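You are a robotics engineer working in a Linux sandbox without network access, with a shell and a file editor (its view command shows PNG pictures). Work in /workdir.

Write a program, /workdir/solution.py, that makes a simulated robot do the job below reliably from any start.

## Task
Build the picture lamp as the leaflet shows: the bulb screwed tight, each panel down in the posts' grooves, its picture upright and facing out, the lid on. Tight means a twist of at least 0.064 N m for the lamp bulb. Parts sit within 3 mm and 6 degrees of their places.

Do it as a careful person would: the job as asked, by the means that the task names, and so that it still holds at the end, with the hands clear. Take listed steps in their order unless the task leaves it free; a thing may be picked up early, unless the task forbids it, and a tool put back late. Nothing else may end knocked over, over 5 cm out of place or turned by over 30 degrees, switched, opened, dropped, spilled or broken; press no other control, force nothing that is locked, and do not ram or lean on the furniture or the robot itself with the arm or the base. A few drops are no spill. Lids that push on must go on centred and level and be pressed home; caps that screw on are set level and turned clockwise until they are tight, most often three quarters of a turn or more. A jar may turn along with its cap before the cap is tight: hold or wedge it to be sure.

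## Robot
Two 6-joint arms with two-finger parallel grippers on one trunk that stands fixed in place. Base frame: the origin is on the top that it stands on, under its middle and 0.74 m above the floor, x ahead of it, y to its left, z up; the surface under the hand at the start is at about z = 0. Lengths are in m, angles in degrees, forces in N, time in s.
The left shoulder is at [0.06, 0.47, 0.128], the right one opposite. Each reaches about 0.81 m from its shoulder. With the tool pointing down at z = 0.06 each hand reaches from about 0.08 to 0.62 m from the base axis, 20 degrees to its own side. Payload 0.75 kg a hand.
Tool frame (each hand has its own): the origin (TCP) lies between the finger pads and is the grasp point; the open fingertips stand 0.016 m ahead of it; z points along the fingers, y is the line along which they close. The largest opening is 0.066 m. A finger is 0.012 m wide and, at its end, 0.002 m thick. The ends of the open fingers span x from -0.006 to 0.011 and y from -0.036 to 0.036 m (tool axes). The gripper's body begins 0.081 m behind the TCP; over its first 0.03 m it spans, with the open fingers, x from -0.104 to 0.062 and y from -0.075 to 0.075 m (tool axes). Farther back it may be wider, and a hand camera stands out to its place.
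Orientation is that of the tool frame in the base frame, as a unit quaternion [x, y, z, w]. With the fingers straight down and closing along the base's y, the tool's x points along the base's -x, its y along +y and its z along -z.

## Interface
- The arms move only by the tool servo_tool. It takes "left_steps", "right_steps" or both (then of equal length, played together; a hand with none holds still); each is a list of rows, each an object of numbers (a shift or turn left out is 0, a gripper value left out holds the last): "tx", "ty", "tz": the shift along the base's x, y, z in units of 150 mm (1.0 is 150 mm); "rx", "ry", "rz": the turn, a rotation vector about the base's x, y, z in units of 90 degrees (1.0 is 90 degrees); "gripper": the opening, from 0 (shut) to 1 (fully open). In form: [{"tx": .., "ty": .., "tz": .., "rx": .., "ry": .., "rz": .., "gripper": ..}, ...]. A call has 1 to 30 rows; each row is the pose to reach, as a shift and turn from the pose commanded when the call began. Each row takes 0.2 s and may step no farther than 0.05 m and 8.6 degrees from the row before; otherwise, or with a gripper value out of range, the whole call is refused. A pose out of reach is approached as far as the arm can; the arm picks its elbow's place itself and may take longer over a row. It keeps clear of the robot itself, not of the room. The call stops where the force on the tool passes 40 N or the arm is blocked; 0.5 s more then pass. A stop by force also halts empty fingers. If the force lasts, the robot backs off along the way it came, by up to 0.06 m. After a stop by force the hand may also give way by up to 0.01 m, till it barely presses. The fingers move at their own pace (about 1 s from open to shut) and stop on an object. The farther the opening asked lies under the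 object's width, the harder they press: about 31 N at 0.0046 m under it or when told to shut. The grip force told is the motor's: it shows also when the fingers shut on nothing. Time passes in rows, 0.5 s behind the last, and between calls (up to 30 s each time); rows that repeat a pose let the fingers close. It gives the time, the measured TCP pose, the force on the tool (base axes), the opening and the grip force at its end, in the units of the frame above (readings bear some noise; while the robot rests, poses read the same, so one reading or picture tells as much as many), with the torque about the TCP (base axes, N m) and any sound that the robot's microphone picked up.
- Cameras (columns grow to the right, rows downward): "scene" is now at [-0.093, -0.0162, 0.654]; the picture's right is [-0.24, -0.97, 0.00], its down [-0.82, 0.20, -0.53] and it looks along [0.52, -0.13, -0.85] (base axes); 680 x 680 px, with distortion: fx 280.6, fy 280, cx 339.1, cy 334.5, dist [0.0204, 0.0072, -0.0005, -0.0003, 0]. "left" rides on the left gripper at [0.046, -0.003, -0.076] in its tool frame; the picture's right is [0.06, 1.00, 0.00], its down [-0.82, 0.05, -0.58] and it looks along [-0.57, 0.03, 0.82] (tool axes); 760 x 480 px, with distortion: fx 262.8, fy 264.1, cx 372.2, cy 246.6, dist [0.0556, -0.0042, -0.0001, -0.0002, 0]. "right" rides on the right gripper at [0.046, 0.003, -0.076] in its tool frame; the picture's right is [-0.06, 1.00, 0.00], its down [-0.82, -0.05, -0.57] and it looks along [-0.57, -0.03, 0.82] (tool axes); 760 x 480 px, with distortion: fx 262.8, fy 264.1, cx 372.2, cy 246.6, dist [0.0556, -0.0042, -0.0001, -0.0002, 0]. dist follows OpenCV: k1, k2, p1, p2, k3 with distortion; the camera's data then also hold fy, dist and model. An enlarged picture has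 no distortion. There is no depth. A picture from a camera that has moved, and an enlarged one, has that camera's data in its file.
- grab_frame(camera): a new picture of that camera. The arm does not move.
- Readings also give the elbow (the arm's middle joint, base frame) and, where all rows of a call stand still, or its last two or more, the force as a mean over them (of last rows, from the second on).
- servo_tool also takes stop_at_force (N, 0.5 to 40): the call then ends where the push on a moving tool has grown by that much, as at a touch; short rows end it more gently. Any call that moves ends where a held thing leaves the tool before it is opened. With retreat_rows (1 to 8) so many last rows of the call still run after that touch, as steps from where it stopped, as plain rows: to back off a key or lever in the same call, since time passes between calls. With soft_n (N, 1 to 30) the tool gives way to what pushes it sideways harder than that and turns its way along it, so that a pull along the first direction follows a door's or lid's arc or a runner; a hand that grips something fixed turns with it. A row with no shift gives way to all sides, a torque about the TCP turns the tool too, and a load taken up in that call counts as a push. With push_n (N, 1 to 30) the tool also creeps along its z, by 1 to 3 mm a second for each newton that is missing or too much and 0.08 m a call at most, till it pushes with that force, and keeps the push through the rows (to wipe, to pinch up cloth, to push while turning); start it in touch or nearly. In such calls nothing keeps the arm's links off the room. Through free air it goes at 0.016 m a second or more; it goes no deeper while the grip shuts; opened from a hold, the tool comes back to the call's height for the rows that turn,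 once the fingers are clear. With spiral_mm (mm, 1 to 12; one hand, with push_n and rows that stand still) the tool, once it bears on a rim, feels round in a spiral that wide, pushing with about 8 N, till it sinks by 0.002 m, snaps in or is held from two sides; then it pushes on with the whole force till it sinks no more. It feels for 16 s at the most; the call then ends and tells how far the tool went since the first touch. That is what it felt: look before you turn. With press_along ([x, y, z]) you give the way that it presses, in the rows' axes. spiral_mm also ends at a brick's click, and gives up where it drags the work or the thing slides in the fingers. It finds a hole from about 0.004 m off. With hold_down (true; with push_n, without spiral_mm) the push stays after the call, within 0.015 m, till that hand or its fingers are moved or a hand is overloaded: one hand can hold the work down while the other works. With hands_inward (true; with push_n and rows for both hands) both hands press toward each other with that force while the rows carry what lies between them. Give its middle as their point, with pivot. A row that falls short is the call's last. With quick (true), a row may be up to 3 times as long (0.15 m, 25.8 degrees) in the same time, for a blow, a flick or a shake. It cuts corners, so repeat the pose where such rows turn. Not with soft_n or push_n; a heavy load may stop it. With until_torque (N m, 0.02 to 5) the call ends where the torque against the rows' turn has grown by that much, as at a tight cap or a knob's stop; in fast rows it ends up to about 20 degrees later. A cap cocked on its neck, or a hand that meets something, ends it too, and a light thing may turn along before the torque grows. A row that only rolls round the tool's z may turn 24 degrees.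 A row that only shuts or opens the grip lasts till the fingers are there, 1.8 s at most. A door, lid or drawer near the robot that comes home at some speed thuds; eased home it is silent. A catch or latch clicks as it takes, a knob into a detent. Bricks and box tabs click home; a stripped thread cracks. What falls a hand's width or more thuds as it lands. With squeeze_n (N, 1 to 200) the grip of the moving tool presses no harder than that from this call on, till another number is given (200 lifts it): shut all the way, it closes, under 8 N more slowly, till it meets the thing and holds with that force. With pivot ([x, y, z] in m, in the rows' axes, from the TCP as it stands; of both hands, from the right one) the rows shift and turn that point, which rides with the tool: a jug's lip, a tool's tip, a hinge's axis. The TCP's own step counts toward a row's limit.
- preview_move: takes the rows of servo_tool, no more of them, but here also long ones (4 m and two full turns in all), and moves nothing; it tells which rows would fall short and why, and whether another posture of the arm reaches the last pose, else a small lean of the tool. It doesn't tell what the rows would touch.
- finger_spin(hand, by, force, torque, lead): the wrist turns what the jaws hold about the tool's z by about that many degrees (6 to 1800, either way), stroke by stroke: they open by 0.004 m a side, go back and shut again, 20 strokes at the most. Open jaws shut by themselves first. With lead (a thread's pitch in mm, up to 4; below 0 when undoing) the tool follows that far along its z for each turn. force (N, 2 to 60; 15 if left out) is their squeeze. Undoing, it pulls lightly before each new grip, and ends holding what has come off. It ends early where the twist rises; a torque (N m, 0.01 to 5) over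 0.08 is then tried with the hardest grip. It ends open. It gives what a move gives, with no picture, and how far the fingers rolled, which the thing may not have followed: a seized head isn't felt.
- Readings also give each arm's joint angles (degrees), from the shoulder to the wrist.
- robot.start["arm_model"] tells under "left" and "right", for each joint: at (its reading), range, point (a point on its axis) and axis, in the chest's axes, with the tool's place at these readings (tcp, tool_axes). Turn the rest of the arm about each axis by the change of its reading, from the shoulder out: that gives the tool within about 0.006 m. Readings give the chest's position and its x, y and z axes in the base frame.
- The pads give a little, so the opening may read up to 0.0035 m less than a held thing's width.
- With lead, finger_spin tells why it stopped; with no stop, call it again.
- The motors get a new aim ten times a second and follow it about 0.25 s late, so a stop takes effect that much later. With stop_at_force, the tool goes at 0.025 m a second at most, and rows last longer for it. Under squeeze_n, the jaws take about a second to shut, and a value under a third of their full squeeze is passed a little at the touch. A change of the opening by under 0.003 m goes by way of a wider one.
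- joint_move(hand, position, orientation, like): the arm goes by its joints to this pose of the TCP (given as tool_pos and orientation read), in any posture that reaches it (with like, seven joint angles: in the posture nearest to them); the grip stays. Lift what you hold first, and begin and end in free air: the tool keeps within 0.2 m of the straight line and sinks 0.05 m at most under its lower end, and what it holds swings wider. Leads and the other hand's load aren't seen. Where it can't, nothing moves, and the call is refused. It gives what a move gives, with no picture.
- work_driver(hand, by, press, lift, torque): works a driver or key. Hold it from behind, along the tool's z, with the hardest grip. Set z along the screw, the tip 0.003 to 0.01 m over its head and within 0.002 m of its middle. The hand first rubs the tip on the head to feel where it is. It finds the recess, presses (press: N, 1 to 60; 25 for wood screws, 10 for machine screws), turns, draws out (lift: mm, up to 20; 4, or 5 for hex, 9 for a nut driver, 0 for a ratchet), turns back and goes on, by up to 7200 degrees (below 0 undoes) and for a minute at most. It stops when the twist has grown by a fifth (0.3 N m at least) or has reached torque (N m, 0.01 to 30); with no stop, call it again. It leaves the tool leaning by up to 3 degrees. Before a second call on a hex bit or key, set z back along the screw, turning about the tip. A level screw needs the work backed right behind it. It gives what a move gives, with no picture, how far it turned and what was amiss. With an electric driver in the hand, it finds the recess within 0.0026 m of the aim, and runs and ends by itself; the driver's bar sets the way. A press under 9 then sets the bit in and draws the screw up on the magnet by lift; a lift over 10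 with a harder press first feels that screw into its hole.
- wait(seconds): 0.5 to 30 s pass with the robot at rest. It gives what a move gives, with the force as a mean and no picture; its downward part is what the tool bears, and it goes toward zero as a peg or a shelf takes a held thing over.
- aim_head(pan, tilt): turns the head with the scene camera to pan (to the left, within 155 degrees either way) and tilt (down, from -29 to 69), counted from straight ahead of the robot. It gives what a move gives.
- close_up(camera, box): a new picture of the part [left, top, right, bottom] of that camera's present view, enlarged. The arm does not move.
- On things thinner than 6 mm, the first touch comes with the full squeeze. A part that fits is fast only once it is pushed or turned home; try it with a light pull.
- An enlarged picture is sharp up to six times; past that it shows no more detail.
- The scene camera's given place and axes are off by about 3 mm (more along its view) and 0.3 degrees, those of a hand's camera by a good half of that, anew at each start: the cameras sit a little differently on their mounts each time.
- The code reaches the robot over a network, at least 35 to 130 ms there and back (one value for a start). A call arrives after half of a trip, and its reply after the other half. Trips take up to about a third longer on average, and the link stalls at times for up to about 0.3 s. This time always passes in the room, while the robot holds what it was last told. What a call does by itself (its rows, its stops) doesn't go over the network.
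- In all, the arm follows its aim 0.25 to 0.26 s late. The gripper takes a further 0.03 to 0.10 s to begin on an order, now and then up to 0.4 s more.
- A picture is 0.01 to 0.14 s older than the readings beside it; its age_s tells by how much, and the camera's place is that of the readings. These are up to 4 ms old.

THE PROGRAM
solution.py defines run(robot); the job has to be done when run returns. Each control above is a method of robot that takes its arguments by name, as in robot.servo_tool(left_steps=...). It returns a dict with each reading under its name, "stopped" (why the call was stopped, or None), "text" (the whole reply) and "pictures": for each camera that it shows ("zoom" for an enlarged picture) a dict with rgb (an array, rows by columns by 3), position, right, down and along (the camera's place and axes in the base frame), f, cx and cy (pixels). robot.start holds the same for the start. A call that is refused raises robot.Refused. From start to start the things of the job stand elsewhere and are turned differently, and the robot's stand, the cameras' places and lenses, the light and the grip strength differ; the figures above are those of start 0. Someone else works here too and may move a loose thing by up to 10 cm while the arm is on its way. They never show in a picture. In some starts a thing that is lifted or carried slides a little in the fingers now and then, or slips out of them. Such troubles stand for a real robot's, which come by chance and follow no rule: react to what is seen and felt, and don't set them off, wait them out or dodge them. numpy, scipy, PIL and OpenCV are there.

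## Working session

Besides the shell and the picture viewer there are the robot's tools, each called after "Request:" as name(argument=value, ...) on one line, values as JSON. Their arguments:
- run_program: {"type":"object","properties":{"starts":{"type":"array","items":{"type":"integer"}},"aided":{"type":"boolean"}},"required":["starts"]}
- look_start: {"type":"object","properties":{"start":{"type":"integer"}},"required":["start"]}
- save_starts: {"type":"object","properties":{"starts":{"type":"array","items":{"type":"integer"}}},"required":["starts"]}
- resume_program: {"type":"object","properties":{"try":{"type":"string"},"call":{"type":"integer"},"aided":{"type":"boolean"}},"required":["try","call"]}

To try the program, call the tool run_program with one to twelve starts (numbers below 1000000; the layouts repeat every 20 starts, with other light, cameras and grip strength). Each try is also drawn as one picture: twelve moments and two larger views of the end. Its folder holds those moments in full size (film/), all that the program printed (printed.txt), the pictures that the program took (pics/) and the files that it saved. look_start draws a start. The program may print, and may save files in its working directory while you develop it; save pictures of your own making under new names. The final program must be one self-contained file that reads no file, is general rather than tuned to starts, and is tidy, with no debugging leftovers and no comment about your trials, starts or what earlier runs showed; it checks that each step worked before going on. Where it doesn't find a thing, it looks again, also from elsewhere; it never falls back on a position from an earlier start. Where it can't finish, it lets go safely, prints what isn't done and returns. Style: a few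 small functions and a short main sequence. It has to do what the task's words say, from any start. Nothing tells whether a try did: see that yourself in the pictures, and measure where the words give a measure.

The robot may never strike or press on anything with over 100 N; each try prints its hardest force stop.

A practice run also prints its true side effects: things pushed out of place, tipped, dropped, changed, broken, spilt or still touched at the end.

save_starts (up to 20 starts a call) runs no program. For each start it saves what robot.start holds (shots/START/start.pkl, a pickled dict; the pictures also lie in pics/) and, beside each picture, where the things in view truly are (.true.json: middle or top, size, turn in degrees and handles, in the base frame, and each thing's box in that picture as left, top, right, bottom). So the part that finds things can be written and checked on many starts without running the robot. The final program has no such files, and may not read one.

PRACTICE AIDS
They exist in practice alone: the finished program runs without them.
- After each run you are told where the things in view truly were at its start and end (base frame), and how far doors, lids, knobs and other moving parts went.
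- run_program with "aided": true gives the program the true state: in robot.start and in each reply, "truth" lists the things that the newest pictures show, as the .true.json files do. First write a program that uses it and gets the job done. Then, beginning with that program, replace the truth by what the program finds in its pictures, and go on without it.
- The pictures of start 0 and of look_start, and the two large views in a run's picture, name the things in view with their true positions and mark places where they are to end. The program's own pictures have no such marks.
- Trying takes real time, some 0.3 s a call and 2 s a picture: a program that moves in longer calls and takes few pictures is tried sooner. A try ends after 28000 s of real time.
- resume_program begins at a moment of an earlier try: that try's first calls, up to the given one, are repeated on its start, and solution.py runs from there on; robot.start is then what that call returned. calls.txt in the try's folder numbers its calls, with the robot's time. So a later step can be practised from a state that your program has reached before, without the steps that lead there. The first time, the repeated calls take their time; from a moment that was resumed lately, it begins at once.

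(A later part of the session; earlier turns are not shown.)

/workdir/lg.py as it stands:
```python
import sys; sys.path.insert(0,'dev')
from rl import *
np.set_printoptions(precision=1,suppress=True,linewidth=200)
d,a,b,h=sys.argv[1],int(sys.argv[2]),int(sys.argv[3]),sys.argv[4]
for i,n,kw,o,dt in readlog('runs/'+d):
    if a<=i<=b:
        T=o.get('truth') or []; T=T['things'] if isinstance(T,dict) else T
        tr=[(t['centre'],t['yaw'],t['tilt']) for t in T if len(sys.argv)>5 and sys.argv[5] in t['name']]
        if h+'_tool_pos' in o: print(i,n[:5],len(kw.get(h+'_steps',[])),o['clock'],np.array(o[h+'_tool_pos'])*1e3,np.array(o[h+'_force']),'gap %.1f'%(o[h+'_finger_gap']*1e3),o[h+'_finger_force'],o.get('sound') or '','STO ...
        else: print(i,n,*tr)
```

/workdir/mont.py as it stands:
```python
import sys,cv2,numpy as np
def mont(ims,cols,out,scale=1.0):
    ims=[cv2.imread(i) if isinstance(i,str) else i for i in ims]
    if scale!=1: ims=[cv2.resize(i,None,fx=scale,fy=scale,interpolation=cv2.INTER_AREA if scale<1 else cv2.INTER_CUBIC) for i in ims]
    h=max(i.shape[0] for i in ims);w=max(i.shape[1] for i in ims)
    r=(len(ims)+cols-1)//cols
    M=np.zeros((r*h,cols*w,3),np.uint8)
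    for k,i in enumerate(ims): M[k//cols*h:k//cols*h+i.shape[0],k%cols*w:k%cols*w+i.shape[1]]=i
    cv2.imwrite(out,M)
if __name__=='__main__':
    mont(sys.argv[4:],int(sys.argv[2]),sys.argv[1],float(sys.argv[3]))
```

Request:
run_program(starts=[21,22,24,28,29,31,33,34,37,30,32,35], aided=true)

```text
start 21: the program ran to its end; ended at 500 s after 275 calls; force stops 0; side effects: none; picture: runs/026_start21/film.png
truly, at the start (base frame, m): lamp base middle [0.382, -0.02, 0.022], turned -83.0 degrees; corner post middle [0.24, -0.132, 0.053], turned 90.0 degrees; corner post middle [0.24, -0.179, 0.053], turned 90.0 degrees; corner post middle [0.24, -0.226, 0.053], turned 0.0 degrees; corner post middle [0.24, -0.273, 0.053], turned -90.0 degrees; white picture panel middle [0.371, 0.11, 0.044], turned -90.0 degrees; yellow picture panel middle [0.241, 0.215, 0.044], turned -90.0 degrees; blue picture panel middle [0.241, 0.11, 0.044], turned -90.0 degrees; green picture panel middle [0.371, 0.215, 0.044], turned -90.0 degrees; lamp lid middle [0.373, -0.245, 0.021], turned -14.0 degrees; lamp bulb middle [0.188, -0.221, 0.033], turned 29.0 degrees; wiring chart middle [0.47, -0.446, 0.098], turned 0.0 degrees; leaflet middle [0.642, -0.095, 0.133], turned -77.0 degrees; sun gear middle [0.32, 0.445, 0.028], turned -90.0 degrees; gearbox crank middle [0.41, 0.45, 0.016], turned -20.0 degrees
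truly, at the end (base frame, m): lamp base middle [0.173, -0.004, 0.022], turned -48.0 degrees; corner post middle [0.175, 0.052, 0.062], turned 42.0 degrees; corner post middle [0.24, -0.179, 0.053], turned 90.0 degrees; corner post middle [0.24, -0.226, 0.053], turned 0.0 degrees; corner post middle [0.24, -0.273, 0.053], turned -90.0 degrees; white picture panel middle [0.371, 0.11, 0.044], turned -90.0 degrees; yellow picture panel middle [0.241, 0.215, 0.044], turned -90.0 degrees; blue picture panel middle [0.241, 0.11, 0.044], turned -90.0 degrees; green picture panel middle [0.371, 0.215, 0.044], turned -90.0 degrees; lamp lid middle [0.373, -0.245, 0.021], turned -14.0 degrees; lamp bulb middle [0.173, -0.004, 0.06], turned 57.0 degrees; shaft cap middle [0.24, 0.455, 0.006], turned 0.0 degrees; sun gear middle [0.32, 0.445, 0.028], turned -90.0 degrees; planet gear middle [0.298, 0.509, 0.009], turned -68.0 degrees; planet gear middle [0.232, 0.529, 0.009], turned -68.0 degrees; gearbox crank middle [0.41, 0.45, 0.016], turned -20.0 degrees
156 Trouble: the right arm does not reach there
205 Trouble: the post does not sit right
246 Trouble: the post is not where it was expected
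275 JUDGE 10 seen; bad [('corner post', 137.9, -156, 0), ('corner post', 179.9, 118, 0), ('corner post', 223.9, 31, 0), ('white picture panel', 189.5, 150, 2), ('yellow picture panel', 196.2, 107, 2), ('blue picture panel', 96.7, 121, 2), ('green picture panel', 255.0, 132, 2), ('lamp lid', 329.4, 34, 0)] order False

start 22: the program ran to its end; ended at 544 s after 306 calls; force stops 0; side effects: none; picture: runs/026_start22/film.png
truly, at the start (base frame, m): lamp base middle [0.257, -0.011, 0.022], turned 103.0 degrees; corner post middle [0.24, -0.132, 0.053], turned 90.0 degrees; corner post middle [0.24, -0.179, 0.053], turned 90.0 degrees; corner post middle [0.24, -0.226, 0.053], turned 0.0 degrees; corner post middle [0.24, -0.273, 0.053], turned -90.0 degrees; white picture panel middle [0.371, 0.11, 0.044], turned -90.0 degrees; yellow picture panel middle [0.241, 0.215, 0.044], turned -90.0 degrees; blue picture panel middle [0.241, 0.11, 0.044], turned -90.0 degrees; green picture panel middle [0.371, 0.215, 0.044], turned -90.0 degrees; lamp lid middle [0.412, -0.197, 0.021], turned 88.0 degrees; lamp bulb middle [0.104, -0.277, 0.033], turned 84.0 degrees; leaflet middle [0.602, -0.062, 0.133], turned -92.0 degrees; wiring chart middle [0.47, -0.446, 0.098], turned 0.0 degrees
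truly, at the end (base frame, m): lamp base middle [0.173, -0.004, 0.022], turned 135.0 degrees; corner post middle [0.167, 0.06, 0.066], turned 45.0 degrees; corner post middle [0.117, -0.004, 0.062], turned 135.0 degrees; corner post middle [0.234, -0.008, 0.065], turned -45.0 degrees; corner post middle [0.173, -0.061, 0.062], turned -135.0 degrees; white picture panel middle [0.198, 0.031, 0.082], turned 132.0 degrees; yellow picture panel middle [0.241, 0.215, 0.044], turned -90.0 degrees; blue picture panel middle [0.241, 0.11, 0.044], turned -90.0 degrees; green picture panel middle [0.371, 0.215, 0.044], turned -90.0 degrees; lamp lid middle [0.412, -0.197, 0.021], turned 88.0 degrees; lamp bulb middle [0.173, -0.004, 0.06], turned 114.0 degrees; shaft cap middle [0.24, 0.455, 0.006], turned 0.0 degrees; sun gear middle [0.32, 0.445, 0.028], turned -90.0 degrees; planet gear middle [0.298, 0.509, 0.009], turned -68.0 degrees; planet gear middle [0.232, 0.529, 0.009], turned -68.0 degrees; wiring chart middle [0.47, -0.446, 0.098], turned 0.0 degrees
306 JUDGE 10 seen; bad [('corner post', 10.4, -5, 13), ('corner post', 6.7, 4, 7), ('white picture panel', 16.6, -12, 77), ('yellow picture panel', 194.9, 107, 2), ('blue picture panel', 95.9, 121, 2), ('green picture panel', 254.8, 132, 2), ('lamp lid', 323.7, 43, 0)] order False

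start 24: the program ran to its end; ended at 368 s after 200 calls; force stops 0; side effects: none; picture: runs/026_start24/film.png
truly, at the start (base frame, m): lamp base middle [0.273, -0.019, 0.022], turned 177.0 degrees; corner post middle [0.24, -0.132, 0.053], turned 90.0 degrees; corner post middle [0.24, -0.179, 0.053], turned 90.0 degrees; corner post middle [0.24, -0.226, 0.053], turned 0.0 degrees; corner post middle [0.24, -0.273, 0.053], turned -90.0 degrees; white picture panel middle [0.371, 0.11, 0.044], turned -90.0 degrees; yellow picture panel middle [0.241, 0.215, 0.044], turned -90.0 degrees; blue picture panel middle [0.241, 0.11, 0.044], turned -90.0 degrees; green picture panel middle [0.371, 0.215, 0.044], turned -90.0 degrees; lamp lid middle [0.399, -0.183, 0.021], turned -91.0 degrees; lamp bulb middle [0.492, -0.265, 0.033], turned 110.0 degrees; leaflet middle [0.642, 0.038, 0.133], turned -78.0 degrees; wiring chart middle [0.47, -0.446, 0.098], turned 0.0 degrees; sun gear middle [0.32, 0.445, 0.028], turned -90.0 degrees; gearbox crank middle [0.41, 0.45, 0.016], turned -20.0 degrees; shaft cap middle [0.24, 0.455, 0.006], turned 0.0 degrees
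truly, at the end (base frame, m): lamp base middle [0.173, -0.002, 0.022], turned 133.0 degrees; corner post middle [0.24, -0.132, 0.053], turned 90.0 degrees; corner post middle [0.24, -0.179, 0.053], turned 90.0 degrees; corner post middle [0.24, -0.226, 0.053], turned 0.0 degrees; corner post middle [0.24, -0.273, 0.053], turned -90.0 degrees; white picture panel middle [0.371, 0.11, 0.044], turned -90.0 degrees; yellow picture panel middle [0.241, 0.215, 0.044], turned -90.0 degrees; blue picture panel middle [0.241, 0.11, 0.044], turned -90.0 degrees; green picture panel middle [0.371, 0.215, 0.044], turned -90.0 degrees; lamp lid middle [0.399, -0.183, 0.021], turned -91.0 degrees; lamp bulb middle [0.173, -0.002, 0.06], turned 129.0 degrees; shaft cap middle [0.24, 0.455, 0.006], turned 0.0 degrees; sun gear middle [0.32, 0.445, 0.028], turned -90.0 degrees; planet gear middle [0.298, 0.509, 0.009], turned -68.0 degrees; planet gear middle [0.232, 0.529, 0.009], turned -68.0 degrees; wiring chart middle [0.47, -0.446, 0.098], turned 0.0 degrees
63 Trouble: the bulb is not in the fingers
200 JUDGE 10 seen; bad [('corner post', 101.2, -162, 0), ('corner post', 139.1, -156, 0), ('corner post', 181.3, 118, 0), ('corner post', 225.5, 31, 0), ('white picture panel', 188.8, 151, 2), ('yellow picture panel', 193.8, 107, 2), ('blue picture panel', 94.6, 121, 2), ('green picture panel', 253.5, 132, 2), ('lamp lid', 307.0, -44, 0)] order False

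start 28: the program ran to its end; ended at 595 s after 306 calls; force stops 0; side effects: none; picture: runs/026_start28/film.png
truly, at the start (base frame, m): lamp base middle [0.382, 0.006, 0.022], turned 58.0 degrees; corner post middle [0.24, -0.082, 0.053], turned 90.0 degrees; corner post middle [0.24, -0.129, 0.053], turned 90.0 degrees; corner post middle [0.24, -0.176, 0.053], turned 0.0 degrees; corner post middle [0.24, -0.223, 0.053], turned -90.0 degrees; white picture panel middle [0.371, 0.16, 0.044], turned -90.0 degrees; yellow picture panel middle [0.241, 0.265, 0.044], turned -90.0 degrees; blue picture panel middle [0.241, 0.16, 0.044], turned -90.0 degrees; green picture panel middle [0.371, 0.265, 0.044], turned -90.0 degrees; lamp lid middle [0.109, -0.108, 0.021], turned -71.0 degrees; lamp bulb middle [0.325, -0.222, 0.033], turned 14.0 degrees; wiring chart middle [0.47, -0.396, 0.098], turned 0.0 degrees; leaflet middle [0.601, 0.018, 0.133], turned -97.0 degrees; sun gear middle [0.32, 0.495, 0.028], turned -90.0 degrees; gearbox crank middle [0.41, 0.5, 0.016], turned -20.0 degrees; shaft cap middle [0.24, 0.505, 0.006], turned 0.0 degrees
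truly, at the end (base frame, m): lamp base middle [0.201, 0.01, 0.022], turned -61.0 degrees; corner post middle [0.184, -0.161, 0.008], turned -10.0 degrees; corner post middle [0.217, 0.065, 0.062], turned 29.0 degrees; corner post middle [0.24, -0.176, 0.053], turned 4.0 degrees; corner post middle [0.24, -0.223, 0.053], turned -90.0 degrees; white picture panel middle [0.371, 0.16, 0.044], turned -90.0 degrees; yellow picture panel middle [0.241, 0.265, 0.044], turned -90.0 degrees; blue picture panel middle [0.241, 0.16, 0.044], turned -90.0 degrees; green picture panel middle [0.371, 0.265, 0.044], turned -90.0 degrees; lamp lid middle [0.108, -0.108, 0.021], turned -72.0 degrees; lamp bulb middle [0.201, 0.01, 0.06], turned -47.0 degrees; shaft cap middle [0.24, 0.505, 0.006], turned 0.0 degrees; sun gear middle [0.32, 0.495, 0.028], turned -90.0 degrees; wiring chart middle [0.47, -0.396, 0.098], turned 0.0 degrees; planet gear middle [0.298, 0.559, 0.009], turned -68.0 degrees; planet gear middle [0.232, 0.579, 0.009], turned -68.0 degrees
30 Trouble: the left arm was stopped: stopped in row 12 (left hand): the held thing left the tool; the commanded pose is now the measured one
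184 Trouble: no hand can bring the post to its place
215 Trouble: the base is not in the fingers
252 Trouble: no hand can bring the post to its place
301 Trouble: the post does not sit right
301 NOT DONE post 1
306 JUDGE 10 seen; bad [('corner post', 128.5, 131, 90), ('corner post', 142.8, 127, 0), ('corner post', 187.0, 35, 0), ('white picture panel', 187.8, 139, 2), ('yellow picture panel', 228.0, 99, 2), ('blue picture panel', 130.7, 105, 2), ('green picture panel', 271.2, 124, 2), ('lamp lid', 181.6, -11, 0)] order False

start 29: the program ran to its end; ended at 429 s after 243 calls; force stops 0; side effects: none; picture: runs/026_start29/film.png
truly, at the start (base frame, m): lamp base middle [0.332, -0.059, 0.022], turned 97.0 degrees; corner post middle [0.24, -0.082, 0.053], turned 90.0 degrees; corner post middle [0.24, -0.129, 0.053], turned 90.0 degrees; corner post middle [0.24, -0.176, 0.053], turned 0.0 degrees; corner post middle [0.24, -0.223, 0.053], turned -90.0 degrees; white picture panel middle [0.371, 0.16, 0.044], turned -90.0 degrees; yellow picture panel middle [0.241, 0.265, 0.044], turned -90.0 degrees; blue picture panel middle [0.241, 0.16, 0.044], turned -90.0 degrees; green picture panel middle [0.371, 0.265, 0.044], turned -90.0 degrees; lamp lid middle [0.376, -0.207, 0.021], turned -154.0 degrees; lamp bulb middle [0.092, -0.225, 0.033], turned -33.0 degrees; leaflet middle [0.57, -0.066, 0.133], turned -88.0 degrees; wiring chart middle [0.47, -0.396, 0.098], turned 0.0 degrees; sun gear middle [0.32, 0.495, 0.028], turned -90.0 degrees
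truly, at the end (base frame, m): lamp base middle [0.172, -0.001, 0.022], turned 135.0 degrees; corner post middle [0.172, 0.056, 0.062], turned 45.0 degrees; corner post middle [0.172, -0.057, 0.062], turned -135.0 degrees; corner post middle [0.24, -0.176, 0.053], turned 0.0 degrees; corner post middle [0.24, -0.223, 0.053], turned -90.0 degrees; white picture panel middle [0.371, 0.16, 0.044], turned -90.0 degrees; yellow picture panel middle [0.241, 0.265, 0.044], turned -90.0 degrees; blue picture panel middle [0.241, 0.16, 0.044], turned -90.0 degrees; green picture panel middle [0.371, 0.265, 0.044], turned -90.0 degrees; lamp lid middle [0.376, -0.207, 0.021], turned -154.0 degrees; lamp bulb middle [0.172, -0.001, 0.06], turned -2.0 degrees; shaft cap middle [0.24, 0.505, 0.006], turned 0.0 degrees; sun gear middle [0.32, 0.495, 0.028], turned -90.0 degrees; wiring chart middle [0.47, -0.396, 0.098], turned 0.0 degrees; planet gear middle [0.298, 0.559, 0.009], turned -68.0 degrees; planet gear middle [0.232, 0.579, 0.009], turned -68.0 degrees
186 Trouble: the post is not in the fingers
243 JUDGE 10 seen; bad [('corner post', 136.9, 114, 0), ('corner post', 179.1, 28, 0), ('white picture panel', 216.0, 141, 2), ('yellow picture panel', 241.1, 105, 2), ('blue picture panel', 139.4, 113, 2), ('green picture panel', 292.1, 127, 2), ('lamp lid', 307.3, -19, 0)] order False

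start 31: the program ran to its end; ended at 845 s after 521 calls; force stops 0; side effects: none; picture: runs/026_start31/film.png
truly, at the start (base frame, m): lamp base middle [0.176, -0.029, 0.022], turned 151.0 degrees; corner post middle [0.24, -0.132, 0.053], turned 90.0 degrees; corner post middle [0.24, -0.179, 0.053], turned 90.0 degrees; corner post middle [0.24, -0.226, 0.053], turned 0.0 degrees; corner post middle [0.24, -0.273, 0.053], turned -90.0 degrees; white picture panel middle [0.371, 0.11, 0.044], turned -90.0 degrees; yellow picture panel middle [0.241, 0.215, 0.044], turned -90.0 degrees; blue picture panel middle [0.241, 0.11, 0.044], turned -90.0 degrees; green picture panel middle [0.371, 0.215, 0.044], turned -90.0 degrees; lamp lid middle [0.375, -0.148, 0.021], turned -122.0 degrees; lamp bulb middle [0.109, -0.308, 0.033], turned 118.0 degrees; leaflet middle [0.629, 0.011, 0.133], turned -93.0 degrees; wiring chart middle [0.47, -0.446, 0.098], turned 0.0 degrees; sun gear middle [0.32, 0.445, 0.028], turned -90.0 degrees
truly, at the end (base frame, m): lamp base middle [0.173, 0.001, 0.022], turned 132.0 degrees; corner post middle [0.176, 0.058, 0.062], turned 42.0 degrees; corner post middle [0.116, 0.004, 0.062], turned 132.0 degrees; corner post middle [0.229, -0.002, 0.062], turned -49.0 degrees; corner post middle [0.17, -0.055, 0.062], turned -138.0 degrees; white picture panel middle [0.357, 0.107, 0.055], turned -90.0 degrees; yellow picture panel middle [0.241, 0.215, 0.044], turned -90.0 degrees; blue picture panel middle [0.241, 0.11, 0.044], turned -90.0 degrees; green picture panel middle [0.371, 0.215, 0.044], turned -90.0 degrees; lamp lid middle [0.375, -0.148, 0.021], turned -122.0 degrees; lamp bulb middle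 [0.173, 0.001, 0.06], turned 160.0 degrees; shaft cap middle [0.24, 0.455, 0.006], turned 0.0 degrees; sun gear middle [0.32, 0.445, 0.028], turned -90.0 degrees; planet gear middle [0.298, 0.509, 0.009], turned -68.0 degrees; planet gear middle [0.232, 0.529, 0.009], turned -68.0 degrees; wiring chart middle [0.47, -0.446, 0.098], turned 0.0 degrees
181 Trouble: the post does not sit right
213 Trouble: the post is not where it was expected
236 Trouble: no hand can bring the post to its place
356 Trouble: the white panel is not in the fingers
412 Trouble: the white panel is nowhere to be seen
465 Trouble: the white panel is nowhere to be seen
518 Trouble: the white panel is nowhere to be seen
518 NOT DONE the white panel
521 JUDGE 10 seen; bad [('white picture panel', 172.4, 150, 20), ('yellow picture panel', 191.3, 108, 2), ('blue picture panel', 92.2, 122, 2), ('green picture panel', 251.3, 133, 2), ('lamp lid', 270.9, 16, 0)] order False

start 33: the program ran to its end; ended at 845 s after 490 calls; force stops 0; side effects: none; picture: runs/026_start33/film.png
truly, at the start (base frame, m): lamp base middle [0.179, -0.026, 0.022], turned 105.0 degrees; corner post middle [0.24, -0.132, 0.053], turned 90.0 degrees; corner post middle [0.24, -0.179, 0.053], turned 90.0 degrees; corner post middle [0.24, -0.226, 0.053], turned 0.0 degrees; corner post middle [0.24, -0.273, 0.053], turned -90.0 degrees; white picture panel middle [0.371, 0.11, 0.044], turned -90.0 degrees; yellow picture panel middle [0.241, 0.215, 0.044], turned -90.0 degrees; blue picture panel middle [0.241, 0.11, 0.044], turned -90.0 degrees; green picture panel middle [0.371, 0.215, 0.044], turned -90.0 degrees; lamp lid middle [0.388, -0.16, 0.021], turned 123.0 degrees; lamp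 bulb middle [0.136, -0.146, 0.033], turned 178.0 degrees; leaflet middle [0.611, 0.022, 0.133], turned -90.0 degrees; wiring chart middle [0.47, -0.446, 0.098], turned 0.0 degrees; sun gear middle [0.32, 0.445, 0.028], turned -90.0 degrees; gearbox crank middle [0.41, 0.45, 0.016], turned -20.0 degrees; shaft cap middle [0.24, 0.455, 0.006], turned 0.0 degrees
truly, at the end (base frame, m): lamp base middle [0.164, -0.001, 0.022], turned 129.0 degrees; corner post middle [0.17, 0.056, 0.062], turned 40.0 degrees; corner post middle [0.108, 0.005, 0.062], turned 129.0 degrees; corner post middle [0.221, -0.006, 0.062], turned -51.0 degrees; corner post middle [0.159, -0.057, 0.062], turned -141.0 degrees; white picture panel middle [0.132, -0.027, 0.067], turned -51.0 degrees; yellow picture panel middle [0.191, -0.033, 0.067], turned 39.0 degrees; green picture panel middle [0.138, 0.031, 0.067], turned -141.0 degrees; lamp lid middle [0.165, 0.0, 0.123], turned 129.0 degrees; shaft cap middle [0.24, 0.455, 0.006], turned 0.0 degrees; sun gear middle [0.32, 0.445, 0.028], turned -90.0 degrees; planet gear middle [0.298, 0.509, 0.009], turned -68.0 degrees; planet gear middle [0.232, 0.529, 0.009], turned -68.0 degrees; wiring chart middle [0.47, -0.446, 0.098], turned 0.0 degrees; gearbox crank middle [0.41, 0.45, 0.016], turned -20.0 degrees; middle carrier middle [0.383, 0.532, 0.02], turned -70.0 degrees
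190 Trouble: the post does not sit right
432 Trouble: the lid is not in the fingers
485 built
490 JUDGE 9 seen; bad [] order True

start 34: the program ran to its end; ended at 998 s after 558 calls; force stops 0; side effects: none; picture: runs/026_start34/film.png
truly, at the start (base frame, m): lamp base middle [0.389, -0.085, 0.022], turned 136.0 degrees; corner post middle [0.24, -0.132, 0.053], turned 90.0 degrees; corner post middle [0.24, -0.179, 0.053], turned 90.0 degrees; corner post middle [0.24, -0.226, 0.053], turned 0.0 degrees; corner post middle [0.24, -0.273, 0.053], turned -90.0 degrees; white picture panel middle [0.371, 0.11, 0.044], turned -90.0 degrees; yellow picture panel middle [0.241, 0.215, 0.044], turned -90.0 degrees; blue picture panel middle [0.241, 0.11, 0.044], turned -90.0 degrees; green picture panel middle [0.371, 0.215, 0.044], turned -90.0 degrees; lamp lid middle [0.373, -0.282, 0.021], turned 153.0 degrees; lamp bulb middle [0.174, -0.219, 0.033], turned -95.0 degrees; leaflet middle [0.594, 0.053, 0.133], turned -93.0 degrees; wiring chart middle [0.47, -0.446, 0.098], turned 0.0 degrees; sun gear middle [0.32, 0.445, 0.028], turned -90.0 degrees
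truly, at the end (base frame, m): lamp base middle [0.184, -0.002, 0.022], turned 130.0 degrees; corner post middle [0.24, -0.007, 0.062], turned -49.0 degrees; corner post middle [0.188, 0.054, 0.062], turned 40.0 degrees; corner post middle [0.127, 0.002, 0.062], turned 130.0 degrees; corner post middle [0.179, -0.059, 0.062], turned -140.0 degrees; white picture panel middle [0.152, -0.03, 0.067], turned -50.0 degrees; yellow picture panel middle [0.21, -0.034, 0.067], turned 41.0 degrees; green picture panel middle [0.157, 0.029, 0.067], turned -140.0 degrees; lamp lid middle [0.184, -0.002, 0.123], turned -139.0 degrees; shaft cap middle [0.24, 0.455, 0.006], turned 0.0 degrees; sun gear middle [0.32, 0.445, 0.028], turned -90.0 degrees; planet gear middle [0.298, 0.509, 0.009], turned -68.0 degrees; planet gear middle [0.232, 0.529, 0.009], turned -68.0 degrees; wiring chart middle [0.47, -0.446, 0.098], turned 0.0 degrees; gearbox crank middle [0.41, 0.45, 0.016], turned -20.0 degrees; middle carrier middle [0.383, 0.532, 0.02], turned -70.0 degrees
175 Trouble: the post does not sit right
246 Trouble: the post is not where it was expected
295 Trouble: the post does not sit right
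553 built
558 JUDGE 10 seen; bad [] order True

start 37: the program ran to its end; ended at 647 s after 362 calls; force stops 0; side effects: none; picture: runs/026_start37/film.png
truly, at the start (base frame, m): lamp base middle [0.412, -0.035, 0.022], turned 11.0 degrees; corner post middle [0.24, -0.132, 0.053], turned 90.0 degrees; corner post middle [0.24, -0.179, 0.053], turned 90.0 degrees; corner post middle [0.24, -0.226, 0.053], turned 0.0 degrees; corner post middle [0.24, -0.273, 0.053], turned -90.0 degrees; white picture panel middle [0.371, 0.11, 0.044], turned -90.0 degrees; yellow picture panel middle [0.241, 0.215, 0.044], turned -90.0 degrees; blue picture panel middle [0.241, 0.11, 0.044], turned -90.0 degrees; green picture panel middle [0.371, 0.215, 0.044], turned -90.0 degrees; lamp lid middle [0.343, -0.18, 0.021], turned 180.0 degrees; lamp bulb middle [0.422, -0.269, 0.033], turned 43.0 degrees; wiring chart middle [0.47, -0.446, 0.098], turned 0.0 degrees; leaflet middle [0.617, -0.029, 0.133], turned -84.0 degrees; sun gear middle [0.32, 0.445, 0.028], turned -90.0 degrees; gearbox crank middle [0.41, 0.45, 0.016], turned -20.0 degrees
truly, at the end (base frame, m): lamp base middle [0.166, -0.003, 0.022], turned 44.0 degrees; corner post middle [0.167, 0.053, 0.062], turned 45.0 degrees; corner post middle [0.109, -0.002, 0.062], turned 134.0 degrees; corner post middle [0.222, -0.004, 0.062], turned -46.0 degrees; corner post middle [0.165, -0.059, 0.062], turned -137.0 degrees; white picture panel middle [0.196, 0.025, 0.067], turned 134.0 degrees; yellow picture panel middle [0.137, 0.026, 0.067], turned -136.0 degrees; blue picture panel middle [0.241, 0.11, 0.044], turned -90.0 degrees; green picture panel middle [0.371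, 0.215, 0.044], turned -90.0 degrees; lamp lid middle [0.343, -0.18, 0.021], turned 180.0 degrees; lamp bulb middle [0.166, -0.003, 0.06], turned 71.0 degrees; shaft cap middle [0.24, 0.455, 0.006], turned 0.0 degrees; sun gear middle [0.32, 0.445, 0.028], turned -90.0 degrees; planet gear middle [0.298, 0.509, 0.009], turned -68.0 degrees; planet gear middle [0.232, 0.529, 0.009], turned -68.0 degrees; wiring chart middle [0.47, -0.446, 0.098], turned 0.0 degrees
316 Trouble: the base is not where it was expected
362 JUDGE 10 seen; bad [('blue picture panel', 98.2, 124, 2), ('green picture panel', 258.8, 133, 2), ('lamp lid', 270.3, -44, 0)] order False

start 30: the program ran to its end; ended at 290 s after 160 calls; force stops 1, the hardest at 40 N; side effects: none; picture: runs/026_start30/film.png
truly, at the start (base frame, m): lamp base middle [0.136, -0.011, 0.022], turned 81.0 degrees; corner post middle [0.24, -0.132, 0.053], turned 90.0 degrees; corner post middle [0.24, -0.179, 0.053], turned 90.0 degrees; corner post middle [0.24, -0.226, 0.053], turned 0.0 degrees; corner post middle [0.24, -0.273, 0.053], turned -90.0 degrees; white picture panel middle [0.371, 0.11, 0.044], turned -90.0 degrees; yellow picture panel middle [0.241, 0.215, 0.044], turned -90.0 degrees; blue picture panel middle [0.241, 0.11, 0.044], turned -90.0 degrees; green picture panel middle [0.371, 0.215, 0.044], turned -90.0 degrees; lamp lid middle [0.346, -0.111, 0.021], turned -98.0 degrees; lamp bulb middle [0.324, -0.311, 0.033], turned 71.0 degrees; wiring chart middle [0.47, -0.446, 0.098], turned 0.0 degrees; leaflet middle [0.638, -0.064, 0.133], turned -81.0 degrees; sun gear middle [0.32, 0.445, 0.028], turned -90.0 degrees
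truly, at the end (base frame, m): lamp base middle [0.174, 0.002, 0.022], turned 45.0 degrees; corner post middle [0.24, -0.132, 0.053], turned 90.0 degrees; corner post middle [0.24, -0.179, 0.053], turned 90.0 degrees; corner post middle [0.24, -0.226, 0.053], turned 0.0 degrees; corner post middle [0.24, -0.273, 0.053], turned -90.0 degrees; white picture panel middle [0.371, 0.11, 0.044], turned -90.0 degrees; yellow picture panel middle [0.241, 0.215, 0.044], turned -90.0 degrees; blue picture panel middle [0.241, 0.11, 0.044], turned -90.0 degrees; green picture panel middle [0.371, 0.215, 0.044], turned -90.0 degrees; lamp lid middle [0.346, -0.111, 0.021], turned -98.0 degrees; lamp bulb middle [0.345, -0.369, 0.012], turned -77.0 degrees; shaft cap middle [0.24, 0.455, 0.006], turned 0.0 degrees; sun gear middle [0.32, 0.445, 0.028], turned -90.0 degrees; planet gear middle [0.298, 0.509, 0.009], turned -68.0 degrees; planet gear middle [0.232, 0.529, 0.009], turned -68.0 degrees; gearbox crank middle [0.41, 0.45, 0.016], turned -20.0 degrees
63 Trouble: the bulb is not in the fingers
103 Trouble: the right arm was stopped: stopped in row 13 (right hand): the force on the tool passed its limit at 40 N (the readings are from after the stop); the commanded pose is now the measured one
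129 Trouble: no hand can bring the bulb to its place
155 Trouble: no hand can bring the bulb to its place
155 NOT DONE setting the bulb in
160 JUDGE 10 seen; bad [('corner post', 102.1, -161, 0), ('corner post', 141.1, -155, 0), ('corner post', 183.9, 119, 0), ('corner post', 228.4, 32, 0), ('white picture panel', 186.6, 151, 2), ('yellow picture panel', 188.9, 107, 2), ('blue picture panel', 90.2, 122, 2), ('green picture panel', 249.7, 133, 2), ('lamp lid', 229.7, 37, 0), ('lamp bulb', 411.3, 0, 93)] order False

start 32: the program ran to its end; ended at 342 s after 193 calls; force stops 0; side effects: none; picture: runs/026_start32/film.png
truly, at the start (base frame, m): lamp base middle [0.316, -0.09, 0.022], turned 6.0 degrees; corner post middle [0.19, -0.182, 0.053], turned 90.0 degrees; corner post middle [0.19, -0.229, 0.053], turned 90.0 degrees; corner post middle [0.19, -0.276, 0.053], turned 0.0 degrees; corner post middle [0.19, -0.323, 0.053], turned -90.0 degrees; white picture panel middle [0.321, 0.06, 0.044], turned -90.0 degrees; yellow picture panel middle [0.191, 0.165, 0.044], turned -90.0 degrees; blue picture panel middle [0.191, 0.06, 0.044], turned -90.0 degrees; green picture panel middle [0.321, 0.165, 0.044], turned -90.0 degrees; lamp lid middle [0.081, -0.222, 0.021], turned -144.0 degrees; lamp bulb middle [0.154, -0.098, 0.033], turned -167.0 degrees; leaflet middle [0.545, -0.125, 0.133], turned -96.0 degrees; wiring chart middle [0.42, -0.496, 0.098], turned 0.0 degrees; gearbox crank middle [0.36, 0.4, 0.016], turned -20.0 degrees; sun gear middle [0.27, 0.395, 0.028], turned -90.0 degrees
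truly, at the end (base frame, m): lamp base middle [0.123, -0.004, 0.022], turned 10.0 degrees; corner post middle [0.156, 0.042, 0.062], turned 10.0 degrees; corner post middle [0.19, -0.229, 0.053], turned 90.0 degrees; corner post middle [0.19, -0.276, 0.053], turned 0.0 degrees; corner post middle [0.19, -0.323, 0.053], turned -90.0 degrees; white picture panel middle [0.321, 0.06, 0.044], turned -90.0 degrees; yellow picture panel middle [0.191, 0.165, 0.044], turned -90.0 degrees; blue picture panel middle [0.191, 0.06, 0.044], turned -90.0 degrees; green picture panel middle [0.321, 0.165, 0.044], turned -90.0 degrees; lamp lid middle [0.081, -0.222, 0.021], turned -144.0 degrees; lamp bulb middle [0.123, -0.004, 0.06], turned -172.0 degrees; sun gear middle [0.27, 0.395, 0.028], turned -90.0 degrees; shaft cap middle [0.19, 0.405, 0.006], turned 0.0 degrees; planet gear middle [0.248, 0.459, 0.009], turned -68.0 degrees; gearbox crank middle [0.36, 0.4, 0.016], turned -20.0 degrees; planet gear middle [0.182, 0.479, 0.009], turned -68.0 degrees
193 JUDGE 10 seen; bad [('corner post', 193.9, -152, 0), ('corner post', 240.6, 121, 0), ('corner post', 287.4, 33, 0), ('white picture panel', 168.7, 162, 2), ('yellow picture panel', 150.3, 112, 2), ('blue picture panel', 67.0, 137, 2), ('green picture panel', 226.7, 140, 2), ('lamp lid', 244.3, 26, 0)] order False

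start 35: the program ran to its end; ended at 301 s after 161 calls; force stops 0; side effects: none; picture: runs/026_start35/film.png
truly, at the start (base frame, m): lamp base middle [0.357, -0.087, 0.022], turned 92.0 degrees; corner post middle [0.24, -0.082, 0.053], turned 90.0 degrees; corner post middle [0.24, -0.129, 0.053], turned 90.0 degrees; corner post middle [0.24, -0.176, 0.053], turned 0.0 degrees; corner post middle [0.24, -0.223, 0.053], turned -90.0 degrees; white picture panel middle [0.371, 0.16, 0.044], turned -90.0 degrees; yellow picture panel middle [0.241, 0.265, 0.044], turned -90.0 degrees; blue picture panel middle [0.241, 0.16, 0.044], turned -90.0 degrees; green picture panel middle [0.371, 0.265, 0.044], turned -90.0 degrees; lamp lid middle [0.449, -0.222, 0.021], turned -77.0 degrees; lamp bulb middle [0.159, -0.067, 0.033], turned 29.0 degrees; leaflet middle [0.593, 0.152, 0.133], turned -72.0 degrees; wiring chart middle [0.47, -0.396, 0.098], turned 0.0 degrees
truly, at the end (base frame, m): lamp base middle [0.164, 0.023, 0.022], turned 87.0 degrees; corner post middle [0.24, -0.082, 0.053], turned 90.0 degrees; corner post middle [0.24, -0.129, 0.053], turned 90.0 degrees; corner post middle [0.24, -0.176, 0.053], turned 0.0 degrees; corner post middle [0.24, -0.223, 0.053], turned -90.0 degrees; white picture panel middle [0.371, 0.16, 0.044], turned -90.0 degrees; yellow picture panel middle [0.241, 0.265, 0.044], turned -90.0 degrees; blue picture panel middle [0.241, 0.16, 0.044], turned -90.0 degrees; green picture panel middle [0.371, 0.265, 0.044], turned -90.0 degrees; lamp lid middle [0.449, -0.222, 0.021], turned -77.0 degrees; lamp bulb middle [0.164, 0.023, 0.06], turned 11.0 degrees; shaft cap middle [0.24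, 0.505, 0.006], turned 0.0 degrees; sun gear middle [0.32, 0.495, 0.028], turned -90.0 degrees; wiring chart middle [0.47, -0.396, 0.098], turned 0.0 degrees; planet gear middle [0.298, 0.559, 0.009], turned -68.0 degrees; planet gear middle [0.232, 0.579, 0.009], turned -68.0 degrees
161 JUDGE 10 seen; bad [('corner post', 74.2, -171, 0), ('corner post', 116.7, -162, 0), ('corner post', 161.8, 114, 0), ('corner post', 207.7, 28, 0), ('white picture panel', 217.5, 147, 2), ('yellow picture panel', 215.3, 108, 2), ('blue picture panel', 123.5, 119, 2), ('green picture panel', 287.6, 131, 2), ('lamp lid', 389.4, 16, 0)] order False
```

```bash
cd /workdir && grep -A16 FAULT runs/026_start22/dev.txt | cut -c1-130; python lg.py 026_start22 285 296 left white | cut -c1-130; grep -h grooves runs/026*/dev.txt | awk '{$1="";print}' | tr -d '[]' | awk '($3>8||$3<-8||$2<0.7){printf "%s/%s ",$2,$3}'; echo; for s in 31 33 34 28; do echo $s; grep -B4 'post does not sit' runs/026_start$s/dev.txt | cut -c1-120; done
```

```text
284 FAULT dip
290    dip 6 [-0.1  0.5 -3.6  0.8 -0.3 -0.1]
291    entered [74.4]
292   f069 l has_swung white panel 1 found 0.73 149 [-2.3  2.3 -0.4  1.9  1.8  0.1] gap 2.0
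292    swung [ 0.1  0.   0.3 -0.  -2.6 -0.2]
293    pressed [-2.5]
299   f070 l sight_lamp base 6 found 0.74 1017 [ 0.3  0.2 -0.6  0.1  0.1  0.7] gap 66.0
300   f071 l settle white panel 1 found 0.68 169 [-0.1 -0.1  0.3  0.2 -0.4 -1.7] gap 66.0
301   f072 l settle white panel 1 found 0.71 201 [-0.7 -0.6  1.9 -0.1  0.2 -1.9] gap 66.0
301    seated [-0.1  0.   0.3 -0.1 -0.4 -1.7]
301 STEP 9 the yellow panel real 814
306 !! JUDGE 10 seen; bad [('corner post', 10.4, -5, 13), ('corner post', 6.7, 4, 7), ('white picture panel', 16.6, -12, 77), ('ye
285 servo 4 507.4 [195.4  40.4 196.3] [-1.4  6.1 -3.8] gap 2.0 20.6   ([0.2, 0.029, 0.167], 134.0, 1)
286 servo 4 508.8 [196.7  39.2 196.4] [ 1.1 -0.6 -0.4] gap 2.0 21.4   ([0.201, 0.028, 0.167], 134.0, 1)
287 servo 4 510.2 [195.2  38.9 196.6] [-0.2  1.9 -2.1] gap 2.0 20.6   ([0.2, 0.027, 0.168], 134.0, 1)
288 servo 4 511.6 [196.7  40.1 196.7] [-1.4  4.6 -2.4] gap 2.0 20.9   ([0.201, 0.028, 0.168], 135.0, 1)
289 servo 4 513.0 [195.2  39.5 197.1] [-2.1  2.1 -3.1] gap 2.0 20.8   ([0.199, 0.028, 0.168], 134.0, 1)
290 servo 7 515.0 [196.1  37.5 179.7] [ 1.6 -2.3  0.3] gap 2.0 20.4   ([0.2, 0.027, 0.15], 134.0, 1)
291 servo 7 517.0 [200.6  34.5 173.5] [0.1 0.1 0.6] gap 2.0 20.7   ([0.203, 0.025, 0.145], 134.0, 10)
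292 close_up ([0.203, 0.025, 0.145], 134.0, 10)
293 servo 20 522.3 [201.8  33.9  96.6] [ 2.4 -2.4  0.8] gap 2.0 21.3   ([0.196, 0.032, 0.08], 133.0, 74)
294 servo 4 523.7 [202.2  33.8  97. ] [ 0.3  2.1 -2.3] gap 2.0 21.0   ([0.196, 0.032, 0.08], 133.0, 74)
295 servo 2 524.9 [202.2  33.4  97.2] [-0.8  1.8 -1.7] gap 20.9 0.1   ([0.198, 0.031, 0.082], 132.0, 77)
296 servo 5 526.5 [202.1  32.9 132.7] [-0.2  1.1 -6.5] gap 20.9 0.1   ([0.198, 0.031, 0.082], 132.0, 77)
grooves/ 0.7/-90.2 0.8/-178.3 0.8/-178.3 0.6/1.1 0.6/-1.7 0.8/-178. 0.1/0.4 0.8/-178.3 0.8/-178.3 0.8/-178.3 0.8/-177.8 0.8/-177.8 0.7/178.3 0.2/88.8 0.8/-177.7 0.1/-0. 0.6/0.6 0.8/29.5 
31
179    grooves [   0.8 -178.3]
180   f035 r settle post 1 found 0.63 244 [ 0.1  0.  -0.6 -0.2 -0.  -0.5] gap 66.1
181   f036 r settle post 1 found 0.73 233 [ 0.   0.3 -1.7 -1.   0.2 -0.3] gap 66.1
181    seated [   0.2    0.2   -1.7   -1.3   -0.9 -178.6]
181 !! Trouble: the post does not sit right
33
188    grooves [   0.8 -178.3]
189   f037 r settle post 1 found 0.61 231 [ 0.   0.  -1.   0.  -0.   0.1] gap 66.0
190   f038 r settle post 1 found 0.69 230 [-0.   0.3 -2.4 -0.9  0.2  0.1] gap 66.0
190    seated [   0.2    0.3   -2.4   -1.2   -0.8 -178.2]
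190 !! Trouble: the post does not sit right
34
173   f032 r sight_lamp base 2 found 0.76 655 [-0.9  0.8  0.2  0.   0.1 -0. ] gap 66.0
174    grooves [   0.8 -177.8]
175   f033 r settle post 1 found 0.72 240 [ 0.2 -0.  -0.7  0.   0.1 -1. ] gap 66.0
175    seated [   0.1   -0.2   -0.7   -0.1    0.1 -178.8]
175 !! Trouble: the post does not sit right
--
293   f058 r sight_lamp base 3 found 0.80 780 [-0.8  0.1  0.2  0.   0.   0.1] gap 66.0
294    grooves [   0.8 -177.7]
295   f059 r settle post 1 found 0.73 237 [-0.1 -0.  -0.7  0.1 -0.1 -1.2] gap 66.0
295    seated [  -0.1    0.    -0.7    0.2    0.  -178.9]
295 !! Trouble: the post does not sit right
28
299    grooves [   0.8 -178. ]
300   f047 r settle post 1 found 0.64 241 [ 0.1 -0.  -0.5  0.1 -0.2  0.3] gap 66.0
301   f048 r settle post 1 found 0.65 233 [-0.1  0.2 -1.1 -0.2  0.1  0.8] gap 66.0
301    seated [   0.    -0.1   -0.5    0.3   -0.  -177.7]
301 !! Trouble: the post does not sit right
```

```bash
cd /workdir && python mont.py v/m.jpg 3 0.7 runs/026_start22/f0{69,70,72}.jpg runs/026_start34/f03{2,3}.jpg runs/026_start31/f036.jpg; grep -A14 'post does not sit' runs/026_start31/dev.txt | cut -c1-160
```

```text
181 !! Trouble: the post does not sit right
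199   f037 survey [173.4   0.7] ['lid 0.85', 'whi -1.00', 'yel -1.00', 'blu -1.00', 'gre -1.00', 'pos 0.66', 'pos 0.64', 'pos 0.64', 'pos 0.40']
202   f038 r sight_lamp base 2 found 0.73 664 [ 0.3 -0.   0.  -0.1  0.   0.3] gap 66.1
203    grooves [   0.8 -178.3]
204   f039 r settle post 1 found 0.63 237 [-0.1  0.  -1.  -0.1 -0.1 -0.5] gap 66.1
205   f040 r settle post 1 found 0.72 231 [-0.2  0.3 -2.2 -0.8  0.1 -0.4] gap 66.1
205    seated [   0.1    0.3   -2.2   -1.    -0.8 -178.7]
205   pick post left cost 2.0 lean 0 [180.1  58.6   5.1]
210    grooves [0.7 1.2]
211   f041 l locate post 1 found 0.08 223 [-15.4   1.3  -0.2   0.   -0.7   0.1] gap 55.5
212   f042 l locate post 1 found 0.13 220 [-19.2   1.9  -0.8   2.5  -0.5   2.5] gap 55.5
213   f043 l locate post 1 found 0.17 126 [-11.3  -0.9   1.8   1.1   1.2   0.3] gap 55.5
213 !! Trouble: the post is not where it was expected
231   f044 survey [173.5   0.8] ['lid 0.85', 'whi -1.00', 'yel -1.00', 'blu -1.00', 'gre -1.00', 'pos 0.66', 'pos 0.64', 'pos 0.64', 'pos 0.36']
234   f045 l sight_lamp base 2 found 0.78 672 [ 0.4  0.2  0.5  0.2  0.1 -0.2] gap 65.7
```

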